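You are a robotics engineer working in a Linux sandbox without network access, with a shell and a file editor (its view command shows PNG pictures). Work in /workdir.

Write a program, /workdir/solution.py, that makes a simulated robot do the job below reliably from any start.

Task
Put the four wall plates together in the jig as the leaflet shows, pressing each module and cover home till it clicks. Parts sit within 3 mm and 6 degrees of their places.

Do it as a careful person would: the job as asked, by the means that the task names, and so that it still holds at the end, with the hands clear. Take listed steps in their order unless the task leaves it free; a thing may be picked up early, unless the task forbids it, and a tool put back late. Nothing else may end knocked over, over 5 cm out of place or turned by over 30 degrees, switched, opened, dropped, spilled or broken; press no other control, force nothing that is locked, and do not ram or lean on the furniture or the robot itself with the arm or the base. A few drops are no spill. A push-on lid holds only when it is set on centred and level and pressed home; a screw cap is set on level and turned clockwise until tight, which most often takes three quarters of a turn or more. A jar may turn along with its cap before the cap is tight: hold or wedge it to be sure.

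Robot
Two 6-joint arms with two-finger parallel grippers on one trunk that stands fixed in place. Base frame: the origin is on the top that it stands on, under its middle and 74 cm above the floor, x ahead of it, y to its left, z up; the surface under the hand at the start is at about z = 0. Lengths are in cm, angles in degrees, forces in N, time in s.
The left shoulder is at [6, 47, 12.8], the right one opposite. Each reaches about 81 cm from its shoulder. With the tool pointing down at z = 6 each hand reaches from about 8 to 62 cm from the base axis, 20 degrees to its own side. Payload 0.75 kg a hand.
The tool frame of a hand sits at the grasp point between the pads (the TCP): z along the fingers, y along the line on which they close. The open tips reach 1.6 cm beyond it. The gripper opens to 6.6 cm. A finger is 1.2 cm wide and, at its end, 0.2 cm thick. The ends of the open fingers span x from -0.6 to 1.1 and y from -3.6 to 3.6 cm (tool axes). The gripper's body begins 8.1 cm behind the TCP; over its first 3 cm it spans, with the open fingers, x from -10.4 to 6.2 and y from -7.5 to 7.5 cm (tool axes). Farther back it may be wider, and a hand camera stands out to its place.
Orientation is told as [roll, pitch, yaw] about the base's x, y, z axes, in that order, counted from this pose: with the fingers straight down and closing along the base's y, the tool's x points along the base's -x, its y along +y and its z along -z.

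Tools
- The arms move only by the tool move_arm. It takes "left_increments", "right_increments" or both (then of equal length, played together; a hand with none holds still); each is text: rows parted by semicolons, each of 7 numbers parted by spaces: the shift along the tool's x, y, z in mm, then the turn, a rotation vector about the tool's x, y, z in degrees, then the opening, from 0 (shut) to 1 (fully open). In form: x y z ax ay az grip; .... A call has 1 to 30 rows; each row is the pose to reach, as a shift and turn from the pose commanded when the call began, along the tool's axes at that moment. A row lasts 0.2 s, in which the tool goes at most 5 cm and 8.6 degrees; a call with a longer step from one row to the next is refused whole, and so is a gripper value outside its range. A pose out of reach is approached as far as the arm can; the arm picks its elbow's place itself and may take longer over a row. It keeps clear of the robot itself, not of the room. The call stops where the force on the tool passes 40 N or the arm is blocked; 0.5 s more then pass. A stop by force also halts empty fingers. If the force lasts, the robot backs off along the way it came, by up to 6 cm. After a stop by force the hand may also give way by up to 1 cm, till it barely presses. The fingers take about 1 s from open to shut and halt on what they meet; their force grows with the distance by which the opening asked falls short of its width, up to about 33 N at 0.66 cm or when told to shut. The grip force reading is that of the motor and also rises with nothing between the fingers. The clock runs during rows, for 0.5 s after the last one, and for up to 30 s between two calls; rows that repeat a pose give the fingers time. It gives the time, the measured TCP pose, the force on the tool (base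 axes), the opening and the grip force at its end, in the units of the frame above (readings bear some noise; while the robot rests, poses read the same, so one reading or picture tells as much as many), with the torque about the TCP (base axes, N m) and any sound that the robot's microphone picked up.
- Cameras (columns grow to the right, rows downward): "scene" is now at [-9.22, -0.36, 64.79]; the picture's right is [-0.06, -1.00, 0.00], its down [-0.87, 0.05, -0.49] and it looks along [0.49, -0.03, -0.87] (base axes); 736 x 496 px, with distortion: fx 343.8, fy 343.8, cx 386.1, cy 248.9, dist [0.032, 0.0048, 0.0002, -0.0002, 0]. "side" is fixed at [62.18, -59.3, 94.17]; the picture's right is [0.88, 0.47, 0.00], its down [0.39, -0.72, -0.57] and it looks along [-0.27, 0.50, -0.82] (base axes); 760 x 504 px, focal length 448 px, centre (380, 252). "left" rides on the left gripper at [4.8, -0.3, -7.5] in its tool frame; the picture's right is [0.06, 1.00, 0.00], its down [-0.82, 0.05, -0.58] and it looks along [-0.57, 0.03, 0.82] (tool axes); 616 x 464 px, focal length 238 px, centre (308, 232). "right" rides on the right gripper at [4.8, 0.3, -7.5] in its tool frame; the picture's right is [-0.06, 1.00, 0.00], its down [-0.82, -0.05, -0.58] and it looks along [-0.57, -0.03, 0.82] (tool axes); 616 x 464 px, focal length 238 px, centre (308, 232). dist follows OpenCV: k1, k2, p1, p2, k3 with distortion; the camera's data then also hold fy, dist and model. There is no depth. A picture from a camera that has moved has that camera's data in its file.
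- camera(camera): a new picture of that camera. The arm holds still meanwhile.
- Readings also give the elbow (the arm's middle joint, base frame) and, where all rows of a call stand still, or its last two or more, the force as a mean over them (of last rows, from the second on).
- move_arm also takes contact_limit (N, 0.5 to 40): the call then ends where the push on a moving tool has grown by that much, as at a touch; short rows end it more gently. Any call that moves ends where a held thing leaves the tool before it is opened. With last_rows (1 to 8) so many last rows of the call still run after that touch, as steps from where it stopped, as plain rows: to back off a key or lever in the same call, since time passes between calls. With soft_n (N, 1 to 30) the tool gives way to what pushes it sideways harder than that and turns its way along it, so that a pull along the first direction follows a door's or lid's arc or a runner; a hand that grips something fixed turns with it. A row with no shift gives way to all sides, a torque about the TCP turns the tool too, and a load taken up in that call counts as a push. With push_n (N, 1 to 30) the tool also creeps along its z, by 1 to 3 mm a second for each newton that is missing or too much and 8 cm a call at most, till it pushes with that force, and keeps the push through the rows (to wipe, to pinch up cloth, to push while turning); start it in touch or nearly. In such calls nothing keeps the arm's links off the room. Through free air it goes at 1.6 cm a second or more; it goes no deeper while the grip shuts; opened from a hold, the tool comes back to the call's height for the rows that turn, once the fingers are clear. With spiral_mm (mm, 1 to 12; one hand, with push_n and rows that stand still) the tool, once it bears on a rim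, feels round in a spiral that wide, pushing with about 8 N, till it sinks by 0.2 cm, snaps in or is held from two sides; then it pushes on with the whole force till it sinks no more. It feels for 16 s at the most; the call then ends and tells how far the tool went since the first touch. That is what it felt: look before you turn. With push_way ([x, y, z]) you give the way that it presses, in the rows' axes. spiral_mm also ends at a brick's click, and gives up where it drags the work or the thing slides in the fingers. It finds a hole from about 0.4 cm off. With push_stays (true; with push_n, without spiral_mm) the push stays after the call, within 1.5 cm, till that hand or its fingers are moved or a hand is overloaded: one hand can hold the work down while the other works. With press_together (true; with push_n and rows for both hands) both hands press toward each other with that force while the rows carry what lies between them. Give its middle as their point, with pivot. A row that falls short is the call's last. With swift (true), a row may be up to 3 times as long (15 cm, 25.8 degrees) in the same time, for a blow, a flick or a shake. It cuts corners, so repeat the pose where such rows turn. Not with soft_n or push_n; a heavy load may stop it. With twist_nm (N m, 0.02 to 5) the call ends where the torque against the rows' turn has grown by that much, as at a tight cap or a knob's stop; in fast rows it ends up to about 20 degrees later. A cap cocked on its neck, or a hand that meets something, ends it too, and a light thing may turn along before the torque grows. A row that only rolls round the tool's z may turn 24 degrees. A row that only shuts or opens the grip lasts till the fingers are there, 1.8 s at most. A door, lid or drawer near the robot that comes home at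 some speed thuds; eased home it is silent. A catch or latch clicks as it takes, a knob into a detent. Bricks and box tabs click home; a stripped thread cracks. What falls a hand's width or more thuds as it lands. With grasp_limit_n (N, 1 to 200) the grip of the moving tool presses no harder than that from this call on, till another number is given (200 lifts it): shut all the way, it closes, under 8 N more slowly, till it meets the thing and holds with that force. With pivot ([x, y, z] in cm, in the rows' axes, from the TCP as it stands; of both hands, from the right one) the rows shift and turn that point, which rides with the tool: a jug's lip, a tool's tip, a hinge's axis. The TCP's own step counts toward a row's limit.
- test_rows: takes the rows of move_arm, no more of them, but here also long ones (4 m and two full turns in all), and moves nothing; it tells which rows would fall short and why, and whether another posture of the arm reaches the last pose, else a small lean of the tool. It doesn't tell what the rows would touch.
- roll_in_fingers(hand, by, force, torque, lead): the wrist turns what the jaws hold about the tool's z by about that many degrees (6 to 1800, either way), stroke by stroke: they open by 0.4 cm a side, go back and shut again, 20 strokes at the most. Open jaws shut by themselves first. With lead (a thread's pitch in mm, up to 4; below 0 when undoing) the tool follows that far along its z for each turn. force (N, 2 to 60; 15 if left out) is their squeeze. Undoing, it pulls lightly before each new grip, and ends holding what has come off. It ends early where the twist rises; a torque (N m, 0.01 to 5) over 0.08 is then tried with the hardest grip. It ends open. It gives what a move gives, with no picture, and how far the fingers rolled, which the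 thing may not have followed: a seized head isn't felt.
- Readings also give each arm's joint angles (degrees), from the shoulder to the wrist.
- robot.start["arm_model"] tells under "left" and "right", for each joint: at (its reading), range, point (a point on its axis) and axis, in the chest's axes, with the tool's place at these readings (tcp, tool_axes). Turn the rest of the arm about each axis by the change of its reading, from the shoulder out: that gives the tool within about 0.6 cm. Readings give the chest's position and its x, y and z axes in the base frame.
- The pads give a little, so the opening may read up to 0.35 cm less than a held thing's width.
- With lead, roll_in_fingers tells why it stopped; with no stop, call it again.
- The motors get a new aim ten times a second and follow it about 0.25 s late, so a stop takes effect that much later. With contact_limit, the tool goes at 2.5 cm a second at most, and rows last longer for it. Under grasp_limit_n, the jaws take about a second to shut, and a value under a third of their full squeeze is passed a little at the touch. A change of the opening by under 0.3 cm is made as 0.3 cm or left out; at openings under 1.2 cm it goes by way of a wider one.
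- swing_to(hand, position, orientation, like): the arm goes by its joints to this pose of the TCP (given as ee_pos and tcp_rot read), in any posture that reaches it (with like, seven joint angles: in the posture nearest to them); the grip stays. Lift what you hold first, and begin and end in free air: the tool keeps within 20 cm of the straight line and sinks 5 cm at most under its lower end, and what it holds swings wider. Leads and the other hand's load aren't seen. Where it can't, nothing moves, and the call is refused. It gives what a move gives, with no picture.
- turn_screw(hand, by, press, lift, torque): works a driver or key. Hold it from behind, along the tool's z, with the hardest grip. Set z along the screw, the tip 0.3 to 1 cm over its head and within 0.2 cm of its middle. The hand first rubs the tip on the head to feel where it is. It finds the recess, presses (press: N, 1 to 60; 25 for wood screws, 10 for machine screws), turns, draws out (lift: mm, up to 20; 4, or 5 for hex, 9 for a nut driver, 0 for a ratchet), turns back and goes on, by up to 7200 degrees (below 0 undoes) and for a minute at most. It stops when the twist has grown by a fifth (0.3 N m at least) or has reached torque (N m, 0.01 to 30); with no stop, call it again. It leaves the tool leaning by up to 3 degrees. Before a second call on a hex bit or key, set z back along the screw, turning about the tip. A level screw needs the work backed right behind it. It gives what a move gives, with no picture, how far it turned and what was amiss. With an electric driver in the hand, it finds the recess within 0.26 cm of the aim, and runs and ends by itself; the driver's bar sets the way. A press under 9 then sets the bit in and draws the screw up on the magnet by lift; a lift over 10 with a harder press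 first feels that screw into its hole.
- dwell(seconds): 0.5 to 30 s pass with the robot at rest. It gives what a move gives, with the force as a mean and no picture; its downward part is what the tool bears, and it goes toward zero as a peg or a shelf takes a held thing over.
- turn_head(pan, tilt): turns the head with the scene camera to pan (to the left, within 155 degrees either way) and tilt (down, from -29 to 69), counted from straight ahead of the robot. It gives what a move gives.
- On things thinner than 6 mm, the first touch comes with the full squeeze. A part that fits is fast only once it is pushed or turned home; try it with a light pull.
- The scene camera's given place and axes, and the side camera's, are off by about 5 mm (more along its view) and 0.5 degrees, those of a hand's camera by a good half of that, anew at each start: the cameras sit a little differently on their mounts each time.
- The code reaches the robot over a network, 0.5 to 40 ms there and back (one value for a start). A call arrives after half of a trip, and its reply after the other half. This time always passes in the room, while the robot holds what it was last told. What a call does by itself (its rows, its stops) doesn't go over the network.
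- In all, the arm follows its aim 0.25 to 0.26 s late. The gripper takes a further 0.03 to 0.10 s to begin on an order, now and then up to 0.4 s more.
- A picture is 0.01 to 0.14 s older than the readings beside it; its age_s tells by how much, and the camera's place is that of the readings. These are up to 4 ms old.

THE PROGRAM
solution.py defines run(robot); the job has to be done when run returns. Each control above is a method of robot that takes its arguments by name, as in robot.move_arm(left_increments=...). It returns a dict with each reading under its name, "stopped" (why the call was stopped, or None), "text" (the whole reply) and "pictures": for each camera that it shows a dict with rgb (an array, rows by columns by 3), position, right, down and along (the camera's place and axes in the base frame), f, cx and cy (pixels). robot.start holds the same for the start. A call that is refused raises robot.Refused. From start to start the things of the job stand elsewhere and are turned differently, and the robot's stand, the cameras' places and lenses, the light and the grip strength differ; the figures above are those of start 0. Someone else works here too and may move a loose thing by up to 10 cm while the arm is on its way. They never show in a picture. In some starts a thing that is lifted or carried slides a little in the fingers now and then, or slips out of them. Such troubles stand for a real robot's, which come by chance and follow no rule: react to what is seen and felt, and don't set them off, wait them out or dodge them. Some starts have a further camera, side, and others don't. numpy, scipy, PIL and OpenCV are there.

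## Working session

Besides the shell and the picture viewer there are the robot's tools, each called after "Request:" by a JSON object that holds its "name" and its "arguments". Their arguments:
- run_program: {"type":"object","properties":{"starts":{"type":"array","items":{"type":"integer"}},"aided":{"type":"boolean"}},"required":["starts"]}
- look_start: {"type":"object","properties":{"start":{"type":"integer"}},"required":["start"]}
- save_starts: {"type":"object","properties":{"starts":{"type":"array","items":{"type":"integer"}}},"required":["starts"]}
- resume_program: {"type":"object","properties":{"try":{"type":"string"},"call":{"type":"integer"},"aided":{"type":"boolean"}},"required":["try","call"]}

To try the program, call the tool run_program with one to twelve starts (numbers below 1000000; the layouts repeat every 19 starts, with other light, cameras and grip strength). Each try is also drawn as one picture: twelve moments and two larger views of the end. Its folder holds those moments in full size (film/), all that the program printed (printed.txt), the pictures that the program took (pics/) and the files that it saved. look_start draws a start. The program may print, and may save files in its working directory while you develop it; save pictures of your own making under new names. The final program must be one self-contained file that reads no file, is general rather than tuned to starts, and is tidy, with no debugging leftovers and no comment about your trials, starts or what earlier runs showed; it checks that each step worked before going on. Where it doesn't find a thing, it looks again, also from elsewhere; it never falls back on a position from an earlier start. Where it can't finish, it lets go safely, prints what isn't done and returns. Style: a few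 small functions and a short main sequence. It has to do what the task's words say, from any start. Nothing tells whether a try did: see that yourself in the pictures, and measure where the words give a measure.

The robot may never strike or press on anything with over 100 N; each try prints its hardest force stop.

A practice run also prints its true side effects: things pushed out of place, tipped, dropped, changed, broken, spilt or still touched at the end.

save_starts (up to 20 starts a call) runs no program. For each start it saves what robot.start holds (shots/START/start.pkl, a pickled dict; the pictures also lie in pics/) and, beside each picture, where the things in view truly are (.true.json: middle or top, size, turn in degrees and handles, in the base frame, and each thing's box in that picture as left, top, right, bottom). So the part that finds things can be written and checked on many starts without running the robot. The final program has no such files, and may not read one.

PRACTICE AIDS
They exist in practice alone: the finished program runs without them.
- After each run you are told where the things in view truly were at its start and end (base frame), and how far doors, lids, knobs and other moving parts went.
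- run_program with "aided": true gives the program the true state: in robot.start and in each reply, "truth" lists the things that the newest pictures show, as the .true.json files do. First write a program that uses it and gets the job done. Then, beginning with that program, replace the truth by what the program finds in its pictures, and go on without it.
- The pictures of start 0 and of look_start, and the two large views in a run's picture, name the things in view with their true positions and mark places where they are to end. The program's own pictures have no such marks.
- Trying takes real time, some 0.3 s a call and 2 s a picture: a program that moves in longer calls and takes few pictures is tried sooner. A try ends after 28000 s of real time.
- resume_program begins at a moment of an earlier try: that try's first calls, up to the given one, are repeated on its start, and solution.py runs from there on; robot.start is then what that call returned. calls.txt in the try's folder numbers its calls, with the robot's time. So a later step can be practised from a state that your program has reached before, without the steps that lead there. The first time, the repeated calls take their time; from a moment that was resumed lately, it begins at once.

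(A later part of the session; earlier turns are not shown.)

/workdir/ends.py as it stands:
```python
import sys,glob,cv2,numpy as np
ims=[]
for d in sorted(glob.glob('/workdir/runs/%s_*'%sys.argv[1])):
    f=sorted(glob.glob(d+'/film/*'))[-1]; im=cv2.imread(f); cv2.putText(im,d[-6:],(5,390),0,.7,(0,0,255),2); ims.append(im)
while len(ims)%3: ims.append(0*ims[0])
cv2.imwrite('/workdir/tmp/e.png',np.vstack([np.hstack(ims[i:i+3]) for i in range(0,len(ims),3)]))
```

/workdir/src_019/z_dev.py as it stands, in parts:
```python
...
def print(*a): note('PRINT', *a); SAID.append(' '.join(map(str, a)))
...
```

Request:
{"name": "run_program", "arguments": {"starts": [9500,9501,9502,9503,9504,9505,9506,9507,9508,9509,9510,9511], "aided": false}}

```text
start 9500: the program ran to its end; ended at 1286 s after 859 calls; force stops 0; side effects: none; picture: runs/020_start9500/film.png
truly, at the start (base frame, cm): grey module frame middle [27.1, 39.8, 1.0], turned 131.0 degrees; orange module frame middle [39.8, 28.4, 1.0], turned 176.0 degrees; teal module frame middle [28.2, 27.9, 1.0], turned -57.0 degrees; purple module frame middle [46.5, 37.7, 1.0], turned -88.0 degrees; white switch module middle [42.3, -10.0, 1.1], turned 72.0 degrees; red bell module middle [46.4, -20.4, 1.1], turned -168.0 degrees; white switch module middle [47.5, 26.1, 1.1], turned 1.0 degrees; white cover plate middle [45.9, -48.2, 1.3], turned -91.0 degrees; yellow dimmer module middle [14.1, 8.6, 1.1], turned -21.0 degrees; black socket module middle [47.5, 3.0, 1.1], turned -178.0 degrees; yellow dimmer module middle [47.4, -29.5, 1.1], turned -115.0 degrees; green cover plate middle [33.5, -32.9, 1.5], turned 148.0 degrees; black socket module middle [43.5, 48.5, 1.1], turned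 34.0 degrees; white switch module middle [46.0, 12.7, 1.1], turned -39.0 degrees; black socket module middle [36.9, 19.5, 1.1], turned -178.0 degrees; blue cover plate middle [46.5, -40.7, 1.8], turned -90.0 degrees
truly, at the end (base frame, cm): grey module frame middle [30.1, 11.3, 2.2], turned -90.0 degrees; orange module frame middle [30.1, 2.7, 2.2], turned -90.0 degrees; teal module frame middle [29.9, -5.8, 2.2], turned -90.0 degrees; purple module frame middle [30.0, -14.2, 2.2], turned 90.0 degrees; white switch module middle [29.9, -5.8, 2.8], turned -90.0 degrees; red bell module middle [30.1, 11.3, 2.8], turned 90.0 degrees; white switch module middle [27.8, 11.2, 2.8], turned 90.0 degrees; white cover plate middle [30.1, 11.3, 3.1], turned 90.0 degrees; yellow dimmer module middle [32.4, 2.6, 3.1], turned 90.0 degrees; black socket module middle [30.1, 2.6, 2.6], turned -90.0 degrees; yellow dimmer module middle [27.8, 2.7, 3.1], turned 90.0 degrees; green cover plate middle [30.1, 2.7, 3.1], turned -90.0 degrees; black socket module middle [27.6, -5.8, 2.6], turned 89.0 degrees; white switch module middle [32.4, 11.2, 2.8], turned 90.0 degrees; black socket module middle [30.0, -14.2, 2.7], turned 90.0 degrees; blue cover plate middle [29.9, -5.8, 3.1], turned -90.0 degrees
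All four wall plates are together.

start 9501: the program ran to its end; ended at 1429 s after 924 calls; force stops 0; side effects: none; picture: runs/020_start9501/film.png
truly, at the start (base frame, cm): grey module frame middle [20.1, 25.5, 1.0], turned -1.0 degrees; orange module frame middle [46.5, 23.5, 1.0], turned -92.0 degrees; teal module frame middle [31.5, 27.1, 1.0], turned -95.0 degrees; purple module frame middle [35.0, 37.4, 1.0], turned -10.0 degrees; white switch module middle [44.7, 8.7, 1.1], turned -147.0 degrees; red bell module middle [43.6, 2.1, 1.1], turned -26.0 degrees; white switch module middle [17.1, 8.2, 1.1], turned -169.0 degrees; white cover plate middle [41.8, -37.2, 1.8], turned -90.0 degrees; yellow dimmer module middle [45.0, -10.1, 1.1], turned -90.0 degrees; black socket module middle [38.6, -27.0, 1.1], turned 33.0 degrees; yellow dimmer module middle [25.5, -28.4, 1.1], turned -124.0 degrees; green cover plate middle [13.9, -26.3, 0.6], turned -94.0 degrees; black socket module middle [43.6, 15.5, 1.1], turned -4.0 degrees; white switch module middle [32.2, 16.2, 1.1], turned -137.0 degrees; black socket module middle [49.7, 41.3, 1.1], turned 17.0 degrees; blue cover plate middle [46.5, -45.7, 1.8], turned -90.0 degrees
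truly, at the end (base frame, cm): grey module frame middle [30.1, 6.2, 2.2], turned -90.0 degrees; orange module frame middle [30.1, -2.2, 2.2], turned -90.0 degrees; teal module frame middle [30.0, -10.7, 2.2], turned -89.0 degrees; purple module frame middle [29.9, -19.3, 2.2], turned 90.0 degrees; white switch module middle [27.6, -19.3, 2.8], turned -90.0 degrees; red bell module middle [30.1, 6.2, 2.8], turned -90.0 degrees; white switch module middle [27.8, 6.1, 2.8], turned -90.0 degrees; white cover plate middle [30.1, 6.2, 3.1], turned -90.0 degrees; yellow dimmer module middle [32.4, -2.2, 3.1], turned -90.0 degrees; black socket module middle [32.3, -10.7, 2.7], turned -90.0 degrees; yellow dimmer module middle [27.8, -2.2, 3.1], turned -90.0 degrees; green cover plate middle [30.1, -2.2, 3.1], turned 90.0 degrees; black socket module middle [30.1, -2.2, 2.6], turned -90.0 degrees; white switch module middle [32.3, 6.1, 2.8], turned 90.0 degrees; black socket module middle [27.7, -10.7, 2.7], turned 91.0 degrees; blue cover plate middle [30.0, -10.7, 3.1], turned -89.0 degrees
All four wall plates are together.

start 9502: the program ran to its end; ended at 1354 s after 896 calls; force stops 0; side effects: none; picture: runs/020_start9502/film.png
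truly, at the start (base frame, cm): grey module frame middle [27.7, 34.2, 1.0], turned 63.0 degrees; orange module frame middle [44.7, 24.9, 1.0], turned 13.0 degrees; teal module frame middle [21.6, 23.0, 1.0], turned 78.0 degrees; purple module frame middle [47.4, 42.3, 1.0], turned 80.0 degrees; white switch module middle [47.4, -26.3, 1.1], turned -143.0 degrees; red bell module middle [17.0, -22.9, 1.1], turned 50.0 degrees; white switch module middle [16.6, 12.7, 1.1], turned -169.0 degrees; white cover plate middle [46.3, -34.4, 1.8], turned -90.0 degrees; yellow dimmer module middle [36.1, -26.2, 1.1], turned 83.0 degrees; black socket module middle [39.6, -3.9, 1.1], turned -157.0 degrees; yellow dimmer module middle [30.2, -28.4, 1.1], turned -11.0 degrees; green cover plate middle [31.5, -36.5, 1.8], turned -90.0 degrees; black socket module middle [40.6, -12.3, 1.1], turned -38.0 degrees; white switch module middle [41.8, 14.8, 1.1], turned 102.0 degrees; black socket module middle [37.2, 36.2, 1.1], turned 24.0 degrees; blue cover plate middle [42.8, -47.0, 1.8], turned -38.0 degrees
truly, at the end (base frame, cm): grey module frame middle [30.0, 6.3, 2.2], turned 90.0 degrees; orange module frame middle [30.1, -2.2, 2.2], turned -90.0 degrees; teal module frame middle [30.1, -10.7, 2.2], turned 90.0 degrees; purple module frame middle [30.1, -19.2, 2.2], turned -90.0 degrees; white switch module middle [27.8, -19.2, 2.8], turned 90.0 degrees; red bell module middle [30.0, 6.3, 2.8], turned 90.0 degrees; white switch module middle [27.7, 6.3, 2.8], turned 90.0 degrees; white cover plate middle [30.0, 6.3, 3.1], turned 90.0 degrees; yellow dimmer module middle [32.4, -2.2, 3.1], turned -90.0 degrees; black socket module middle [30.1, -2.2, 2.6], turned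 90.0 degrees; yellow dimmer module middle [27.8, -2.2, 3.1], turned 90.0 degrees; green cover plate middle [30.1, -2.2, 3.1], turned -90.0 degrees; black socket module middle [32.4, -10.7, 2.6], turned 90.0 degrees; white switch module middle [32.2, 6.2, 2.8], turned -90.0 degrees; black socket module middle [27.8, -10.7, 2.6], turned -90.0 degrees; blue cover plate middle [30.1, -10.7, 3.1], turned -90.0 degrees
Trying again: the grey is not where it was.
All four wall plates are together.

start 9503: the program ran to its end; ended at 1510 s after 971 calls; force stops 0; side effects: none; picture: runs/020_start9503/film.png
truly, at the start (base frame, cm): grey module frame middle [23.7, 51.9, 1.0], turned 150.0 degrees; orange module frame middle [41.1, 33.5, 1.0], turned -1.0 degrees; teal module frame middle [14.2, 30.1, 1.0], turned -7.0 degrees; purple module frame middle [47.2, 50.3, 1.0], turned -162.0 degrees; white switch module middle [48.6, 15.2, 1.1], turned -25.0 degrees; red bell module middle [30.4, -31.4, 1.1], turned -128.0 degrees; white switch module middle [47.1, 22.4, 1.1], turned 69.0 degrees; white cover plate middle [46.5, -26.5, 1.8], turned -90.0 degrees; yellow dimmer module middle [43.0, -2.9, 1.1], turned 105.0 degrees; black socket module middle [25.6, 40.0, 1.1], turned 25.0 degrees; yellow dimmer module middle [49.2, 1.8, 1.1], turned 3.0 degrees; green cover plate middle [17.8, -18.3, 0.6], turned 115.0 degrees; black socket module middle [39.2, 51.9, 1.1], turned -118.0 degrees; white switch module middle [32.4, 27.3, 1.1], turned -3.0 degrees; black socket module middle [25.5, 28.7, 1.1], turned 49.0 degrees; blue cover plate middle [39.1, -44.1, 1.2], turned 157.0 degrees
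truly, at the end (base frame, cm): grey module frame middle [30.1, 16.2, 2.2], turned 90.0 degrees; orange module frame middle [30.1, 7.7, 2.2], turned -90.0 degrees; teal module frame middle [30.1, -0.8, 2.2], turned 90.0 degrees; purple module frame middle [30.1, -9.3, 2.2], turned -90.0 degrees; white switch module middle [30.1, -0.7, 2.8], turned -90.0 degrees; red bell module middle [30.1, 16.1, 2.9], turned -90.0 degrees; white switch module middle [27.8, -9.2, 2.8], turned 90.0 degrees; white cover plate middle [30.1, 16.2, 3.1], turned 90.0 degrees; yellow dimmer module middle [32.4, 7.7, 3.1], turned 90.0 degrees; black socket module middle [30.1, -9.2, 2.7], turned 90.0 degrees; yellow dimmer module middle [27.8, 7.6, 3.1], turned -90.0 degrees; green cover plate middle [30.1, 7.7, 3.1], turned -90.0 degrees; black socket module middle [27.8, -0.8, 2.6], turned -90.0 degrees; white switch module middle [27.8, 16.1, 2.8], turned 90.0 degrees; black socket module middle [30.1, 7.7, 2.6], turned -90.0 degrees; blue cover plate middle [30.1, -0.8, 3.1], turned 90.0 degrees
Trying again: the orange is not where it was.
All four wall plates are together.

start 9504: the program ran to its end; ended at 1335 s after 897 calls; force stops 0; side effects: none; picture: runs/020_start9504/film.png
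truly, at the start (base frame, cm): grey module frame middle [29.3, 36.1, 1.0], turned 85.0 degrees; orange module frame middle [46.5, 18.2, 1.0], turned -155.0 degrees; teal module frame middle [29.3, 21.7, 1.0], turned 4.0 degrees; purple module frame middle [42.6, 32.9, 1.0], turned 149.0 degrees; white switch module middle [42.6, -11.6, 1.1], turned -158.0 degrees; red bell module middle [47.2, -26.2, 1.1], turned 2.0 degrees; white switch module middle [37.5, 12.8, 1.1], turned 90.0 degrees; white cover plate middle [46.5, -37.5, 1.8], turned -94.0 degrees; yellow dimmer module middle [36.1, -27.0, 1.1], turned -169.0 degrees; black socket module middle [40.4, 3.3, 1.1], turned 57.0 degrees; yellow dimmer module middle [41.7, -19.9, 1.1], turned 54.0 degrees; green cover plate middle [25.5, -35.2, 1.6], turned 109.0 degrees; black socket module middle [18.7, 7.1, 1.1], turned 65.0 degrees; white switch module middle [19.2, 16.4, 1.1], turned -126.0 degrees; black socket module middle [36.7, 21.5, 1.1], turned 135.0 degrees; blue cover plate middle [46.2, -50.0, 1.8], turned 134.0 degrees
truly, at the end (base frame, cm): grey module frame middle [30.0, 6.3, 2.2], turned -90.0 degrees; orange module frame middle [30.1, -2.3, 2.2], turned -90.0 degrees; teal module frame middle [30.0, -10.7, 2.2], turned -90.0 degrees; purple module frame middle [30.1, -19.3, 2.2], turned 90.0 degrees; white switch module middle [32.4, -19.3, 2.9], turned -90.0 degrees; red bell module middle [30.0, 6.3, 2.8], turned 90.0 degrees; white switch module middle [32.3, 6.3, 2.8], turned 90.0 degrees; white cover plate middle [30.0, 6.3, 3.1], turned 90.0 degrees; yellow dimmer module middle [27.8, -2.2, 3.1], turned 90.0 degrees; black socket module middle [32.3, -10.7, 2.6], turned -90.0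 degrees; yellow dimmer module middle [32.4, -2.2, 3.1], turned -90.0 degrees; green cover plate middle [30.1, -2.3, 3.1], turned 90.0 degrees; black socket module middle [30.1, -2.3, 2.6], turned 90.0 degrees; white switch module middle [27.7, 6.3, 2.8], turned 90.0 degrees; black socket module middle [27.7, -10.6, 2.6], turned -90.0 degrees; blue cover plate middle [30.0, -10.7, 3.1], turned -90.0 degrees
All four wall plates are together.

start 9505: the program ran to its end; ended at 1223 s after 824 calls; force stops 0; side effects: none; picture: runs/020_start9505/film.png
truly, at the start (base frame, cm): grey module frame middle [17.2, 31.3, 1.0], turned 30.0 degrees; orange module frame middle [40.9, 18.5, 1.0], turned -2.0 degrees; teal module frame middle [31.2, 16.9, 1.0], turned -2.0 degrees; purple module frame middle [39.8, 31.3, 1.0], turned 46.0 degrees; white switch module middle [40.2, -27.8, 1.1], turned 77.0 degrees; red bell module middle [42.1, -57.0, 1.1], turned -156.0 degrees; white switch module middle [28.3, 26.5, 1.1], turned 75.0 degrees; white cover plate middle [46.5, -36.5, 1.8], turned -90.0 degrees; yellow dimmer module middle [49.1, -24.6, 1.1], turned -42.0 degrees; black socket module middle [48.7, 6.5, 1.1], turned 8.0 degrees; yellow dimmer module middle [19.3, -30.6, 1.1], turned -140.0 degrees; green cover plate middle [34.8, -48.9, 1.2], turned -177.0 degrees; black socket module middle [16.3, 15.7, 1.1], turned 156.0 degrees; white switch module middle [48.4, -8.6, 1.1], turned 15.0 degrees; black socket module middle [35.5, 40.9, 1.1], turned 172.0 degrees; blue cover plate middle [46.6, -44.4, 1.8], turned -88.0 degrees
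truly, at the end (base frame, cm): grey module frame middle [30.0, 6.2, 2.2], turned 91.0 degrees; orange module frame middle [30.1, -2.2, 2.2], turned -90.0 degrees; teal module frame middle [30.0, -10.7, 2.2], turned -90.0 degrees; purple module frame middle [30.1, -19.2, 2.2], turned -90.0 degrees; white switch module middle [32.4, -19.1, 2.8], turned 90.0 degrees; red bell module middle [30.0, 6.2, 2.9], turned -90.0 degrees; white switch module middle [27.7, 6.1, 2.8], turned -89.0 degrees; white cover plate middle [30.0, 6.2, 3.1], turned -89.0 degrees; yellow dimmer module middle [32.4, -2.3, 3.1], turned 90.0 degrees; black socket module middle [30.1, -2.2, 2.6], turned 90.0 degrees; yellow dimmer module middle [27.8, -2.3, 3.1], turned 90.0 degrees; green cover plate middle [30.1, -2.2, 3.1], turned -90.0 degrees; black socket module middle [30.1, -19.1, 2.7], turned 90.0 degrees; white switch module middle [30.0, -10.7, 2.9], turned 90.0 degrees; black socket module middle [27.7, -10.7, 2.6], turned 90.0 degrees; blue cover plate middle [30.0, -10.7, 3.1], turned -90.0 degrees
Trying again: the grey is not where it was.
All four wall plates are together.

start 9506: the program ran to its end; ended at 1334 s after 885 calls; force stops 0; side effects: none; picture: runs/020_start9506/film.png
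truly, at the start (base frame, cm): grey module frame middle [14.7, 31.5, 1.0], turned 123.0 degrees; orange module frame middle [42.0, 22.8, 1.0], turned 106.0 degrees; teal module frame middle [30.7, 34.6, 1.0], turned 151.0 degrees; purple module frame middle [46.3, 36.1, 1.0], turned 92.0 degrees; white switch module middle [48.4, -19.4, 1.1], turned -29.0 degrees; red bell module middle [41.9, -20.9, 1.1], turned -112.0 degrees; white switch module middle [23.6, 22.0, 1.1], turned 84.0 degrees; white cover plate middle [43.7, -36.3, 1.6], turned 14.0 degrees; yellow dimmer module middle [32.1, 24.5, 1.1], turned -32.0 degrees; black socket module middle [46.8, -6.5, 1.1], turned 68.0 degrees; yellow dimmer module middle [31.5, -23.7, 1.1], turned 179.0 degrees; green cover plate middle [27.2, -33.3, 1.8], turned -96.0 degrees; black socket module middle [30.5, 48.6, 1.1], turned -33.0 degrees; white switch module middle [42.2, 2.7, 1.1], turned -31.0 degrees; black socket module middle [37.3, 44.1, 1.1], turned -162.0 degrees; blue cover plate middle [45.7, -49.0, 1.2], turned -79.0 degrees
truly, at the end (base frame, cm): grey module frame middle [30.1, 11.3, 2.2], turned 90.0 degrees; orange module frame middle [30.1, 2.7, 2.2], turned -90.0 degrees; teal module frame middle [30.1, -5.7, 2.2], turned 90.0 degrees; purple module frame middle [30.1, -14.2, 2.2], turned 90.0 degrees; white switch module middle [27.8, -14.1, 2.8], turned 90.0 degrees; red bell module middle [30.1, 11.3, 2.9], turned -90.0 degrees; white switch module middle [27.8, 11.3, 2.8], turned 90.0 degrees; white cover plate middle [30.1, 11.3, 3.1], turned 90.0 degrees; yellow dimmer module middle [32.4, 2.7, 3.1], turned 90.0 degrees; black socket module middle [32.4, -5.7, 2.6], turned 90.0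 degrees; yellow dimmer module middle [27.8, 2.7, 3.1], turned 90.0 degrees; green cover plate middle [30.1, 2.7, 3.1], turned 90.0 degrees; black socket module middle [27.8, -5.7, 2.6], turned 90.0 degrees; white switch module middle [30.1, -5.7, 2.8], turned -91.0 degrees; black socket module middle [30.1, -14.1, 2.7], turned -90.0 degrees; blue cover plate middle [30.1, -5.7, 3.1], turned -90.0 degrees
All four wall plates are together.

start 9507: the program ran to its end; ended at 1319 s after 887 calls; force stops 0; side effects: none; picture: runs/020_start9507/film.png
truly, at the start (base frame, cm): grey module frame middle [12.8, 30.5, 1.0], turned 72.0 degrees; orange module frame middle [38.5, 23.5, 1.0], turned -5.0 degrees; teal module frame middle [24.3, 19.2, 1.0], turned 15.0 degrees; purple module frame middle [37.4, 40.9, 1.0], turned -12.0 degrees; white switch module middle [35.2, -28.5, 1.1], turned -84.0 degrees; red bell module middle [49.4, -23.8, 1.1], turned -92.0 degrees; white switch module middle [42.6, 4.1, 1.1], turned 176.0 degrees; white cover plate middle [46.3, -35.9, 1.8], turned -90.0 degrees; yellow dimmer module middle [41.2, -17.3, 2.0], turned -70.0 degrees; black socket module middle [46.7, -10.7, 1.1], turned 148.0 degrees; yellow dimmer module middle [22.2, -31.0, 1.1], turned 88.0 degrees; green cover plate middle [31.5, -36.5, 1.8], turned -90.0 degrees; black socket module middle [47.2, 21.0, 1.1], turned -87.0 degrees; white switch module middle [49.1, -0.7, 1.1], turned 45.0 degrees; black socket module middle [45.3, 12.1, 1.1], turned -59.0 degrees; blue cover plate middle [46.5, -45.0, 1.8], turned -91.0 degrees
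truly, at the end (base frame, cm): grey module frame middle [30.0, 6.2, 2.2], turned 90.0 degrees; orange module frame middle [30.1, -2.2, 2.2], turned 90.0 degrees; teal module frame middle [30.0, -10.7, 2.2], turned -90.0 degrees; purple module frame middle [30.1, -19.2, 2.2], turned -90.0 degrees; white switch module middle [32.4, -19.1, 2.9], turned -90.0 degrees; red bell module middle [30.0, 6.1, 2.8], turned 90.0 degrees; white switch module middle [32.3, 6.2, 2.8], turned 90.0 degrees; white cover plate middle [30.0, 6.2, 3.1], turned -90.0 degrees; yellow dimmer module middle [32.4, -2.1, 3.1], turned -90.0 degrees; black socket module middle [32.3, -10.6, 2.7], turned 90.0 degrees; yellow dimmer module middle [27.8, -2.2, 3.1], turned -90.0 degrees; green cover plate middle [30.1, -2.2, 3.1], turned 90.0 degrees; black socket module middle [27.7, -10.7, 2.6], turned -90.0 degrees; white switch module middle [27.7, 6.1, 2.8], turned -90.0 degrees; black socket module middle [30.1, -2.2, 2.6], turned 90.0 degrees; blue cover plate middle [30.0, -10.7, 3.1], turned -90.0 degrees
All four wall plates are together.

start 9508: the program ran to its end; ended at 1363 s after 894 calls; force stops 0; side effects: none; picture: runs/020_start9508/film.png
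truly, at the start (base frame, cm): grey module frame middle [12.9, 28.2, 1.0], turned -90.0 degrees; orange module frame middle [47.1, 22.4, 1.0], turned -90.0 degrees; teal module frame middle [13.2, 11.3, 1.0], turned -145.0 degrees; purple module frame middle [32.9, 38.8, 1.0], turned 31.0 degrees; white switch module middle [48.6, -16.9, 1.1], turned -80.0 degrees; red bell module middle [44.4, -58.0, 1.1], turned -47.0 degrees; white switch module middle [38.7, 14.7, 1.1], turned -60.0 degrees; white cover plate middle [46.3, -28.7, 1.2], turned -170.0 degrees; yellow dimmer module middle [36.7, -27.1, 1.1], turned -177.0 degrees; black socket module middle [38.8, -3.4, 1.1], turned 83.0 degrees; yellow dimmer module middle [40.2, -16.4, 1.1], turned -27.0 degrees; green cover plate middle [14.7, -25.9, 0.6], turned 74.0 degrees; black socket module middle [48.5, 12.4, 1.1], turned -115.0 degrees; white switch module middle [49.6, 4.4, 1.7], turned -86.0 degrees; black socket module middle [31.2, 20.9, 1.1], turned -115.0 degrees; blue cover plate middle [46.5, -45.7, 1.8], turned -90.0 degrees
truly, at the end (base frame, cm): grey module frame middle [30.1, 6.2, 2.2], turned -90.0 degrees; orange module frame middle [30.1, -2.3, 2.2], turned 90.0 degrees; teal module frame middle [30.0, -10.7, 2.2], turned 90.0 degrees; purple module frame middle [30.0, -19.2, 2.2], turned -90.0 degrees; white switch module middle [32.3, -19.2, 2.9], turned 90.0 degrees; red bell module middle [30.1, 6.2, 2.8], turned 91.0 degrees; white switch module middle [27.8, 6.2, 2.8], turned 89.0 degrees; white cover plate middle [30.1, 6.2, 3.1], turned -90.0 degrees; yellow dimmer module middle [27.8, -2.3, 3.1], turned 90.0 degrees; black socket module middle [30.1, -2.3, 2.6], turned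 90.0 degrees; yellow dimmer module middle [32.4, -2.4, 3.1], turned 90.0 degrees; green cover plate middle [30.1, -2.3, 3.1], turned 90.0 degrees; black socket module middle [30.0, -19.2, 2.7], turned 90.0 degrees; white switch module middle [27.7, -19.2, 2.9], turned 90.0 degrees; black socket module middle [27.7, -10.7, 2.6], turned 90.0 degrees; blue cover plate middle [30.0, -10.7, 3.1], turned -90.0 degrees
Trying again: the bell is not where it was.
All four wall plates are together.

start 9509: the program ran to its end; ended at 1275 s after 857 calls; force stops 0; side effects: none; picture: runs/020_start9509/film.png
truly, at the start (base frame, cm): grey module frame middle [29.1, 39.0, 1.0], turned -22.0 degrees; orange module frame middle [39.6, 27.2, 1.0], turned 150.0 degrees; teal module frame middle [24.0, 29.3, 1.0], turned -92.0 degrees; purple module frame middle [39.6, 41.3, 1.0], turned -5.0 degrees; white switch module middle [45.5, -8.1, 1.7], turned -97.0 degrees; red bell module middle [36.5, -4.8, 1.1], turned -178.0 degrees; white switch module middle [29.5, 20.5, 1.1], turned 69.0 degrees; white cover plate middle [40.7, -29.1, 1.8], turned -85.0 degrees; yellow dimmer module middle [36.8, -20.5, 1.1], turned 75.0 degrees; black socket module middle [40.7, 16.9, 1.1], turned 174.0 degrees; yellow dimmer module middle [35.6, -11.7, 2.0], turned -102.0 degrees; green cover plate middle [9.7, -31.0, 0.6], turned -95.0 degrees; black socket module middle [12.1, 23.8, 1.1], turned 66.0 degrees; white switch module middle [36.9, 1.0, 1.7], turned -107.0 degrees; black socket module middle [36.6, 7.9, 1.1], turned 178.0 degrees; blue cover plate middle [38.4, -46.4, 1.2], turned -171.0 degrees
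truly, at the end (base frame, cm): grey module frame middle [25.0, 11.2, 2.2], turned -90.0 degrees; orange module frame middle [25.1, 2.7, 2.2], turned -89.0 degrees; teal module frame middle [25.0, -5.7, 2.2], turned -90.0 degrees; purple module frame middle [25.1, -14.2, 2.2], turned 90.0 degrees; white switch module middle [22.8, -14.2, 2.8], turned 90.0 degrees; red bell module middle [25.0, 11.2, 2.8], turned -90.0 degrees; white switch module middle [27.3, 11.2, 2.8], turned 90.0 degrees; white cover plate middle [25.0, 11.2, 3.1], turned -90.0 degrees; yellow dimmer module middle [22.8, 2.7, 3.1], turned -89.0 degrees; black socket module middle [25.1, 2.7, 2.6], turned -90.0 degrees; yellow dimmer module middle [27.4, 2.8, 3.1], turned 90.0 degrees; green cover plate middle [25.1, 2.7, 3.1], turned -89.0 degrees; black socket module middle [22.7, -5.7, 2.6], turned -90.0 degrees; white switch module middle [25.0, -5.7, 2.8], turned 91.0 degrees; black socket module middle [27.3, -5.7, 2.6], turned -90.0 degrees; blue cover plate middle [25.0, -5.7, 3.1], turned -90.0 degrees
All four wall plates are together.

start 9510: the program ran to its end; ended at 1389 s after 925 calls; force stops 0; side effects: none; picture: runs/020_start9510/film.png
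truly, at the start (base frame, cm): grey module frame middle [22.9, 37.0, 1.0], turned -62.0 degrees; orange module frame middle [37.8, 43.6, 1.0], turned 107.0 degrees; teal module frame middle [23.4, 24.5, 1.0], turned 139.0 degrees; purple module frame middle [45.4, 27.1, 1.0], turned -122.0 degrees; white switch module middle [39.8, -14.2, 1.1], turned 54.0 degrees; red bell module middle [40.7, -6.0, 1.1], turned 86.0 degrees; white switch module middle [44.0, 9.6, 1.1], turned 109.0 degrees; white cover plate middle [46.4, -30.5, 1.8], turned -92.0 degrees; yellow dimmer module middle [34.3, -22.7, 1.1], turned 7.0 degrees; black socket module middle [18.3, -19.8, 1.1], turned 112.0 degrees; yellow dimmer module middle [18.1, -29.9, 1.1], turned 94.0 degrees; green cover plate middle [21.8, -36.5, 1.3], turned -91.0 degrees; black socket module middle [40.7, 0.4, 1.1], turned 80.0 degrees; white switch module middle [33.5, 26.4, 1.1], turned -177.0 degrees; black socket module middle [49.1, 46.3, 1.1], turned 94.0 degrees; blue cover plate middle [46.5, -41.8, 1.8], turned 84.0 degrees
truly, at the end (base frame, cm): grey module frame middle [30.0, 11.2, 2.2], turned 90.0 degrees; orange module frame middle [30.1, 2.7, 2.2], turned -90.0 degrees; teal module frame middle [29.9, -5.7, 2.2], turned 90.0 degrees; purple module frame middle [30.1, -14.2, 2.2], turned 90.0 degrees; white switch module middle [32.4, -14.2, 2.8], turned 90.0 degrees; red bell module middle [30.0, 11.1, 2.8], turned 90.0 degrees; white switch module middle [32.3, 11.1, 2.9], turned 90.0 degrees; white cover plate middle [30.0, 11.2, 3.1], turned -90.0 degrees; yellow dimmer module middle [32.4, 2.6, 3.1], turned 90.0 degrees; black socket module middle [30.1, -14.2, 2.6], turned -90.0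 degrees; yellow dimmer module middle [27.8, 2.6, 3.1], turned 90.0 degrees; green cover plate middle [30.1, 2.7, 3.1], turned 90.0 degrees; black socket module middle [32.2, -5.7, 2.6], turned 90.0 degrees; white switch module middle [27.7, 11.2, 2.8], turned 90.0 degrees; black socket module middle [27.6, -5.7, 2.7], turned 90.0 degrees; blue cover plate middle [29.9, -5.7, 3.1], turned 90.0 degrees
Trying again: the grey is not where it was.
All four wall plates are together.

start 9511: the program ran to its end; ended at 1253 s after 854 calls; force stops 0; side effects: none; picture: runs/020_start9511/film.png
truly, at the start (base frame, cm): grey module frame middle [37.2, 45.1, 1.0], turned 139.0 degrees; orange module frame middle [46.3, 23.1, 1.0], turned -97.0 degrees; teal module frame middle [24.4, 24.5, 1.0], turned -16.0 degrees; purple module frame middle [44.7, 32.7, 1.0], turned -84.0 degrees; white switch module middle [24.1, -27.9, 1.1], turned 59.0 degrees; red bell module middle [32.3, -27.8, 1.1], turned 28.0 degrees; white switch module middle [49.9, -20.6, 1.1], turned -92.0 degrees; white cover plate middle [46.6, -35.3, 1.8], turned -94.0 degrees; yellow dimmer module middle [46.7, -10.8, 1.1], turned -131.0 degrees; black socket module middle [35.3, 16.1, 1.1], turned -64.0 degrees; yellow dimmer module middle [43.1, -27.1, 1.1], turned -122.0 degrees; green cover plate middle [31.5, -36.5, 1.8], turned -90.0 degrees; black socket module middle [45.7, 13.8, 1.1], turned 105.0 degrees; white switch module middle [37.2, 23.7, 1.1], turned 82.0 degrees; black socket module middle [50.8, 44.5, 1.1], turned 18.0 degrees; blue cover plate middle [39.4, -50.3, 1.8], turned -138.0 degrees
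truly, at the end (base frame, cm): grey module frame middle [30.1, 6.2, 2.2], turned -90.0 degrees; orange module frame middle [30.1, -2.2, 2.2], turned -90.0 degrees; teal module frame middle [30.0, -10.7, 2.2], turned 90.0 degrees; purple module frame middle [30.1, -19.2, 2.2], turned -90.0 degrees; white switch module middle [32.4, -19.1, 2.8], turned 90.0 degrees; red bell module middle [30.1, 6.1, 2.8], turned 90.0 degrees; white switch module middle [30.0, -10.7, 2.8], turned -90.0 degrees; white cover plate middle [30.1, 6.2, 3.1], turned 90.0 degrees; yellow dimmer module middle [32.4, -2.2, 3.1], turned 90.0 degrees; black socket module middle [30.1, -2.2, 2.6], turned -90.0 degrees; yellow dimmer module middle [27.8, -2.2, 3.1], turned 90.0 degrees; green cover plate middle [30.1, -2.2, 3.1], turned -89.0 degrees; black socket module middle [30.1, -19.2, 2.7], turned -89.0 degrees; white switch module middle [27.8, 6.1, 2.8], turned 90.0 degrees; black socket module middle [27.7, -10.7, 2.6], turned 90.0 degrees; blue cover plate middle [30.0, -10.7, 3.1], turned -90.0 degrees
Trying again: the arm was stopped on its way.
All four wall plates are together.
```

```bash
cd /workdir; cp -r src src_020; cp solution.py /workdir/old/final_020.py; python3 ends.py 020; grep -n -i "stop\|block\|thud" runs/020_start9511/calls.txt | cut -c1-330 | head; head -c 600 runs/020_start9511/calls.txt; for r in runs/020_*; do echo -n "$(grep -c snap $r/calls.txt) "; done
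```

```text
1 1.8 s swing_to
2 3.4 s swing_to
3 4.5 s turn_head
4 4.5 s camera
5 8.7 s swing_to
6 8.8 s camera
7 10.3 s swing_to
8 10.3 s camera
9 12.0 s swing_to
10 12.0 s camera
11 13.9 s swing_to
12 13.9 s camera
13 15.8 s swing_to
14 15.8 s camera
15 19.2 s swing_to
16 19.2 s camera
17 21.4 s swing_to
18 21.4 s camera
19 23.8 s swing_to
20 23.8 s camera
21 26.2 s swing_to
22 28.2 s swing_to
23 28.2 s camera
24 29.8 s swing_to
25 29.8 s camera
26 31.6 s swing_to
27 31.6 s camera
28 33.6 s swing_to
29 33.6 s camera
30 35.5 s swing_to
31 35.5 s camera
32 38.9 s swing_to
33 38.9 s camera
34 41.1 s swing_t0 0 0 0 0 0 0 0 0 0 0 0 
```

View /workdir/tmp/e.png

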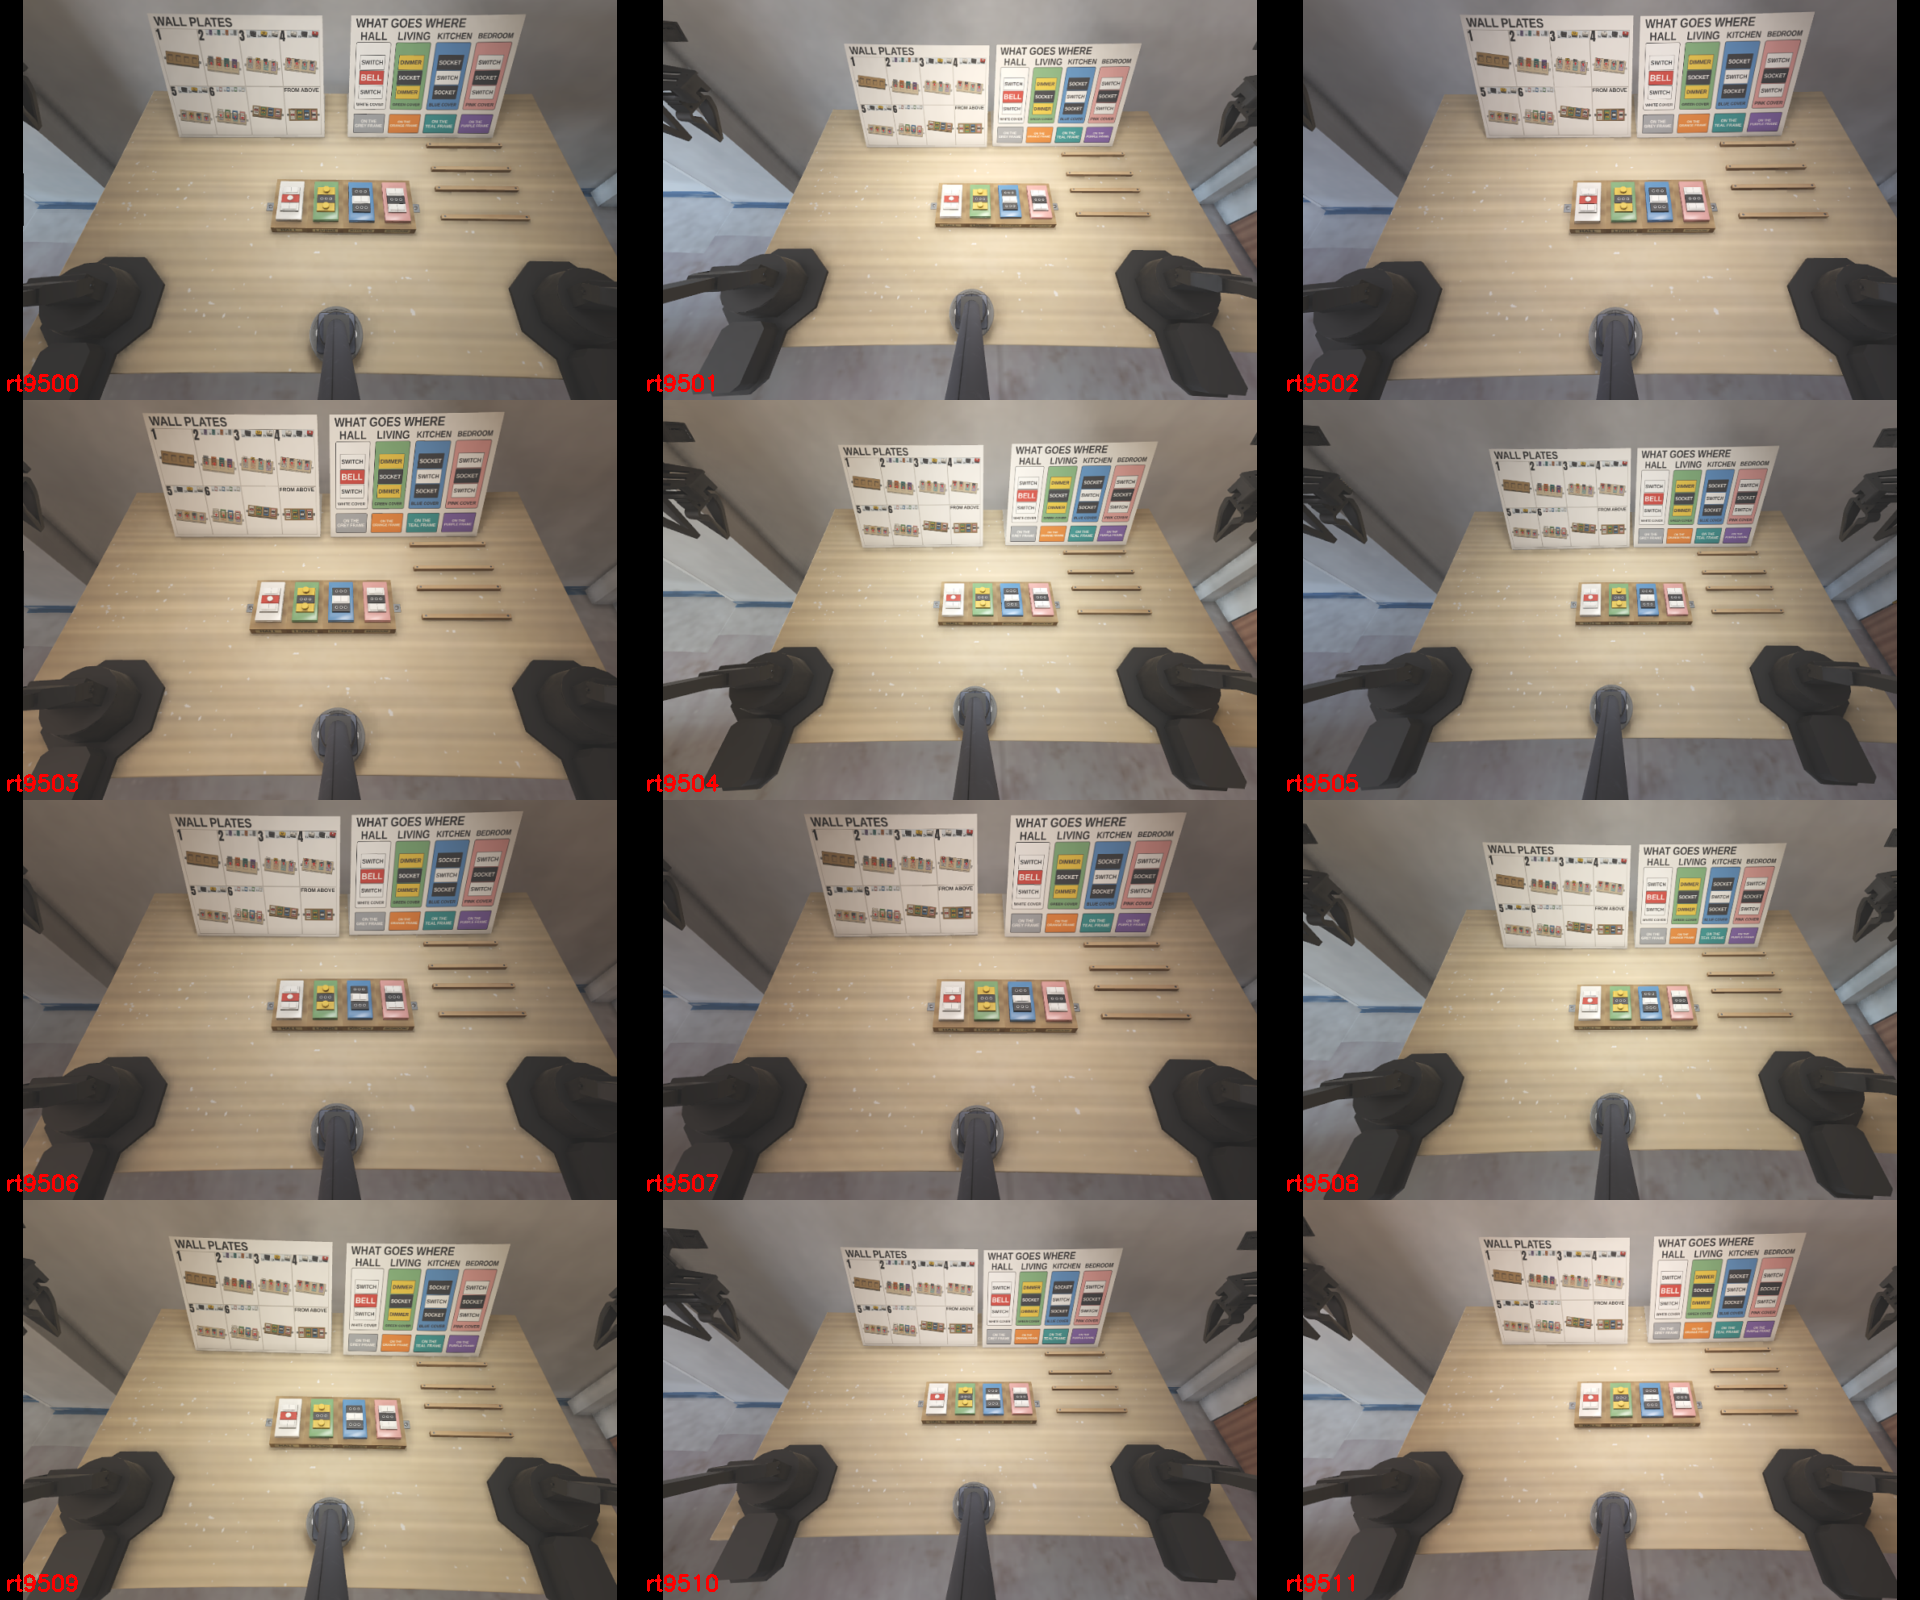

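```bash
cd /workdir && cat > seq.py <<'E'
import sys,glob,os,json
d=sys.argv[1]; files=sorted((f for f in glob.glob(d+'/pics/*.png') if not os.path.basename(f).startswith('000')),key=lambda f:int(os.path.basename(f).split('_')[0])); k=0; s=''
for l in open(d+'/calls.txt'):
    n,t,_,name=l.split()[:4]
    if name=='camera':
        b=os.path.basename(files[k])[:-4]; k+=1; c=b.split('_')[1]
        s+=('\n'+n+' S' if c=='scene' else ' '+c[0].upper())+str(int(b.split('_')[0]))+' '
    else: s+={'move_arm':'m','swing_to':'w','test_rows':'t'}.get(name,'?')
print(s)
E
python3 seq.py runs/020_start9511; for r in 9502 9503 9505 9508 9510; do echo $r; python3 seq.py runs/020_start$r | awk 'length($0)<60 || NR<5' | cut -c1-150; done
```

```text
ww?
4 S4 w L6 w L9 w L11 w L13 w L16 w L18 w L21 w L23 ww R27 w R29 w R31 w R34 w R36 w R39 w R41 w R43 w
39 S46 tmm L52 tmmmm L59 mm L63 m L65 m L67 mmm
60 S73 tm L76 tmmmmm L85 mw L88 m L91 mmmm L97 mmm
84 S102 tmm L107 tmmmmm L115 mm L119 mmmtmmm R128 tmmmm R135 m R138 m R140 m R142 mmm
122 S147 tmm L151 tmmmmm L159 mw L163 mmmtmmm R172 tmmmm R178 m R181 m R183 mm R186 mmm
161 S191 tm L194 tmmmm L200 mm L204 mmmmtm L212 tmmmm L218 mm L222 m L224 m L226 mmmmmmmm
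202 S236 tmm R240 tmmmm R246 mm R250 mmmmtmmm R260 tmm R264 tmm R268 tmmmmmm R277 m R279 m R281 mmmm R287 mmmmmmmm
258 S296 tmm L300 tmmmm L306 mm L309 mmmmtmmmm R320 tmmmm R327 m R329 m R331 m R333 mmmmmmm
301 S342 tm R345 tmmmm R351 mm R354 mmmmtm R362 tmmmm R368 m R370 m R372 m R374 mmmmmmm
340 S383 tm R386 tmmmmm R393 mm R396 mmmmtmmmm L407 tmmmm L413 m L415 m L417 m L419 mmmmmmmm
384 S429 tmm L433 tmmmmmm L441 m L443 mmmmtm L451 tmm L455 tmmmm L461 m L463 m L465 m L467 mmmmmmmm
430 S477 tmm R481 tmmmm R487 mm R490 mmmmtm R497 tmmmm R504 m R506 mm R509 mmm R513 mmmmmmmmmm
476 S524 tmm L528 tmmmm L534 mmmmmmwmw R544 m
498 S547 tm R550 tmmmm R556 m R558 m R560 mmm R564 mmmmmmm
523 S572 tm L575 tmmmm L581 mm L584 mmmmtm L591 tmmmm L597 mm L601 m L603 mm L606 mmmmmmmm
565 S615 tmm R619 tmmmm R625 m R627 mmmtm R633 tmm R637 tmm R641 tmmmm R648 mm R651 m R653 m R655 mmmmmmmm
613 S664 tm L667 tmmmm L673 m L675 mmmtmmmm R684 tmmmm R690 m R692 m R694 m R697 mmmmmmmmmm
656 S708 tm R711 tmmmm R717 mm R720 mmmtm R726 tmmmm R732 mm R736 mmmmtm R743 tmmmm R749 m R751 m R753 m R755 mmmmmmmmm
712 S765 tmm R769 tmmmm R775 mm R778 mmmmtmmmm L788 tmmmm L794 m L796 m L798 mm L801 mmmmmmmmm
758 S812 tm R815 tmmmm R821 m R823 m R825 mmmm R830 mmmmmmmmmm
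787 S841 tm R844 tmmmm R850 mw R853 m R855 mm R858 mmmmmmmmm
814 S868 tm R871 tmmmm R877 m R879 mmmtm R885 tmmmm R891 m R893 m R895 m R897 mmmmmmmmmmm
9502
ww?
4 S4 w L6 w L9 w L11 w L13 w L16 w L18 w L21 w L23 ww R27 w R29 w R31 w R34 w R36 w R39 w R41 w R43 w
39 S46 tm L50 mmm L56 m
48 S58 tm L62 tmmmm L69 mm L73 m L75 m L77 mmm
68 S83 tmm L88 tmmmm L95 m L97 m L100 mmmm L105 mmm
374 S417 tm R420 tmmmm R426 m R428 m R430 m R432 mmmmmmmm
799 S852 tm R855 tmmmm R861 m R863 m R865 m R867 mmmmmmmmm
9503
ww?
4 S4 w L6 w L9 w L11 w L13 w L16 w L18 w L21 w L23 ww R27 w R29 w R31 w R34 w R36 w R39 w R41 w R43 w
39 S46 tm L50 tmmmm L57 mm L61 mmmtm L69 tmmmm L76 m L78 m L81 mmm L85 mmm
75 S91 tm L94 mmmm L101 m
108 S130 tm L133 tmmmm L140 mm L143 m L146 mm L149 mmm
9505
ww?
4 S4 w L6 w L9 w L11 w L13 w L16 w L18 w L21 w L23 ww R27 w R29 w R31 w R34 w R36 w R39 w R41 w R43 w
39 S46 tm L50 mmm L56 m
48 S58 tm L62 tmmmm L69 mm L73 m L75 m L77 mmm
68 S83 tm L86 tmm L91 tmmmm L98 m L101 m L103 mmmm L109 mmm
9508
ww?
4 S4 w L6 w L9 w L11 w L13 w L16 w L18 w L21 w L23 ww R27 w R29 w R31 w R34 w R36 w R39 w R41 w R43 w
39 S46 tm L50 tmmmm L57 m L60 m L62 mmm L67 mmm
60 S72 tmm L77 tmmmm L84 mm L88 m L90 mm L93 mmm
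9510
ww?
4 S4 w L6 w L9 w L11 w L13 w L16 w L18 w L21 w L23 ww R27 w R29 w R31 w R34 w R36 w R39 w R41 w R43 w
39 S46 tm L50 mmm L55 m
48 S58 tmm L63 tmmmm L70 mm L74 m L76 mmm L81 mmm
71 S86 tmm L91 tmmmm L97 mm L101 m L103 m L106 mmm
```

```bash
cd /workdir && cat > pp.py <<'E'
import sys,glob,cv2,numpy as np
ims=[]
for a in sys.argv[2:]:
    r,ns=a.split(':')
    for n in ns.split(','):
        f=glob.glob('/workdir/runs/%s_start%s/pics/%03d_*.png'%(*r.split('_'),int(n)))[0]; im=cv2.imread(f)
        if 'scene' in f: im=im[90:400,130:620]
        im=cv2.resize(im,(490,340),interpolation=cv2.INTER_AREA); im=(255*(im/255.)**.8).astype(np.uint8); cv2.putText(im,r[4:]+' '+n,(5,20),0,.6,(0,0,255),2); ims.append(im)
c=int(sys.argv[1])
while len(ims)%c: ims.append(0*ims[0])
cv2.imwrite('/workdir/tmp/a.png',np.vstack([np.hstack(ims[i:i+c]) for i in range(0,len(ims),c)]))
E
python3 pp.py 3 020_9511:524,528,534,544,547,550; sed -n 484,499p runs/020_start9511/calls.txt | tr '\n' ';'
```

```text
484 707.3 s move_arm;485 709.0 s move_arm;486 709.0 s camera;487 713.5 s move_arm;488 718.0 s move_arm;489 719.1 s move_arm;490 720.7 s move_arm;491 723.6 s move_arm;492 726.5 s move_arm;493 727.3 s swing_to;494 730.8 s move_arm;495 731.6 s swing_to;496 731.6 s camera;497 735.4 s move_arm;498 735.4 s camera;499 738.1 s test_rows;
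```

View /workdir/tmp/a.png

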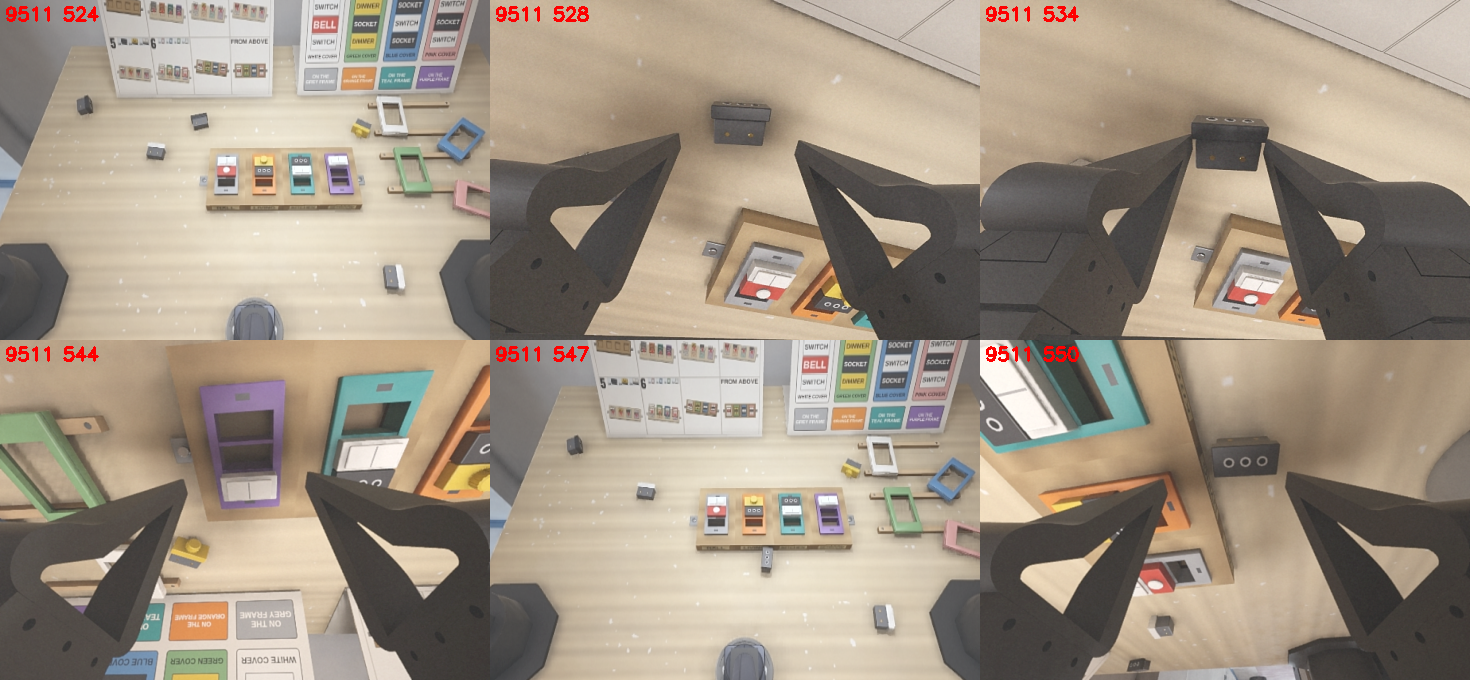

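```bash
cd /workdir && python3 seq.py runs/020_start9508 | awk 'length($0)<45 && NR>2'; python3 seq.py runs/020_start9503 | sed -n 4,6p;  python3 pp.py 3 020_9502:46,50,58 020_9505:46,50,58 020_9510:46,50,58 020_9503:91,94,103 2>&1 | tail -1
```

```text
75 S91 tm L94 mmmm L101 m
85 S103 tm L106 tmm L111 tmmmm L118 m L120 m L123 m L125 mmm
108 S130 tm L133 tmmmm L140 mm L143 m L146 mm L149 mmm
```

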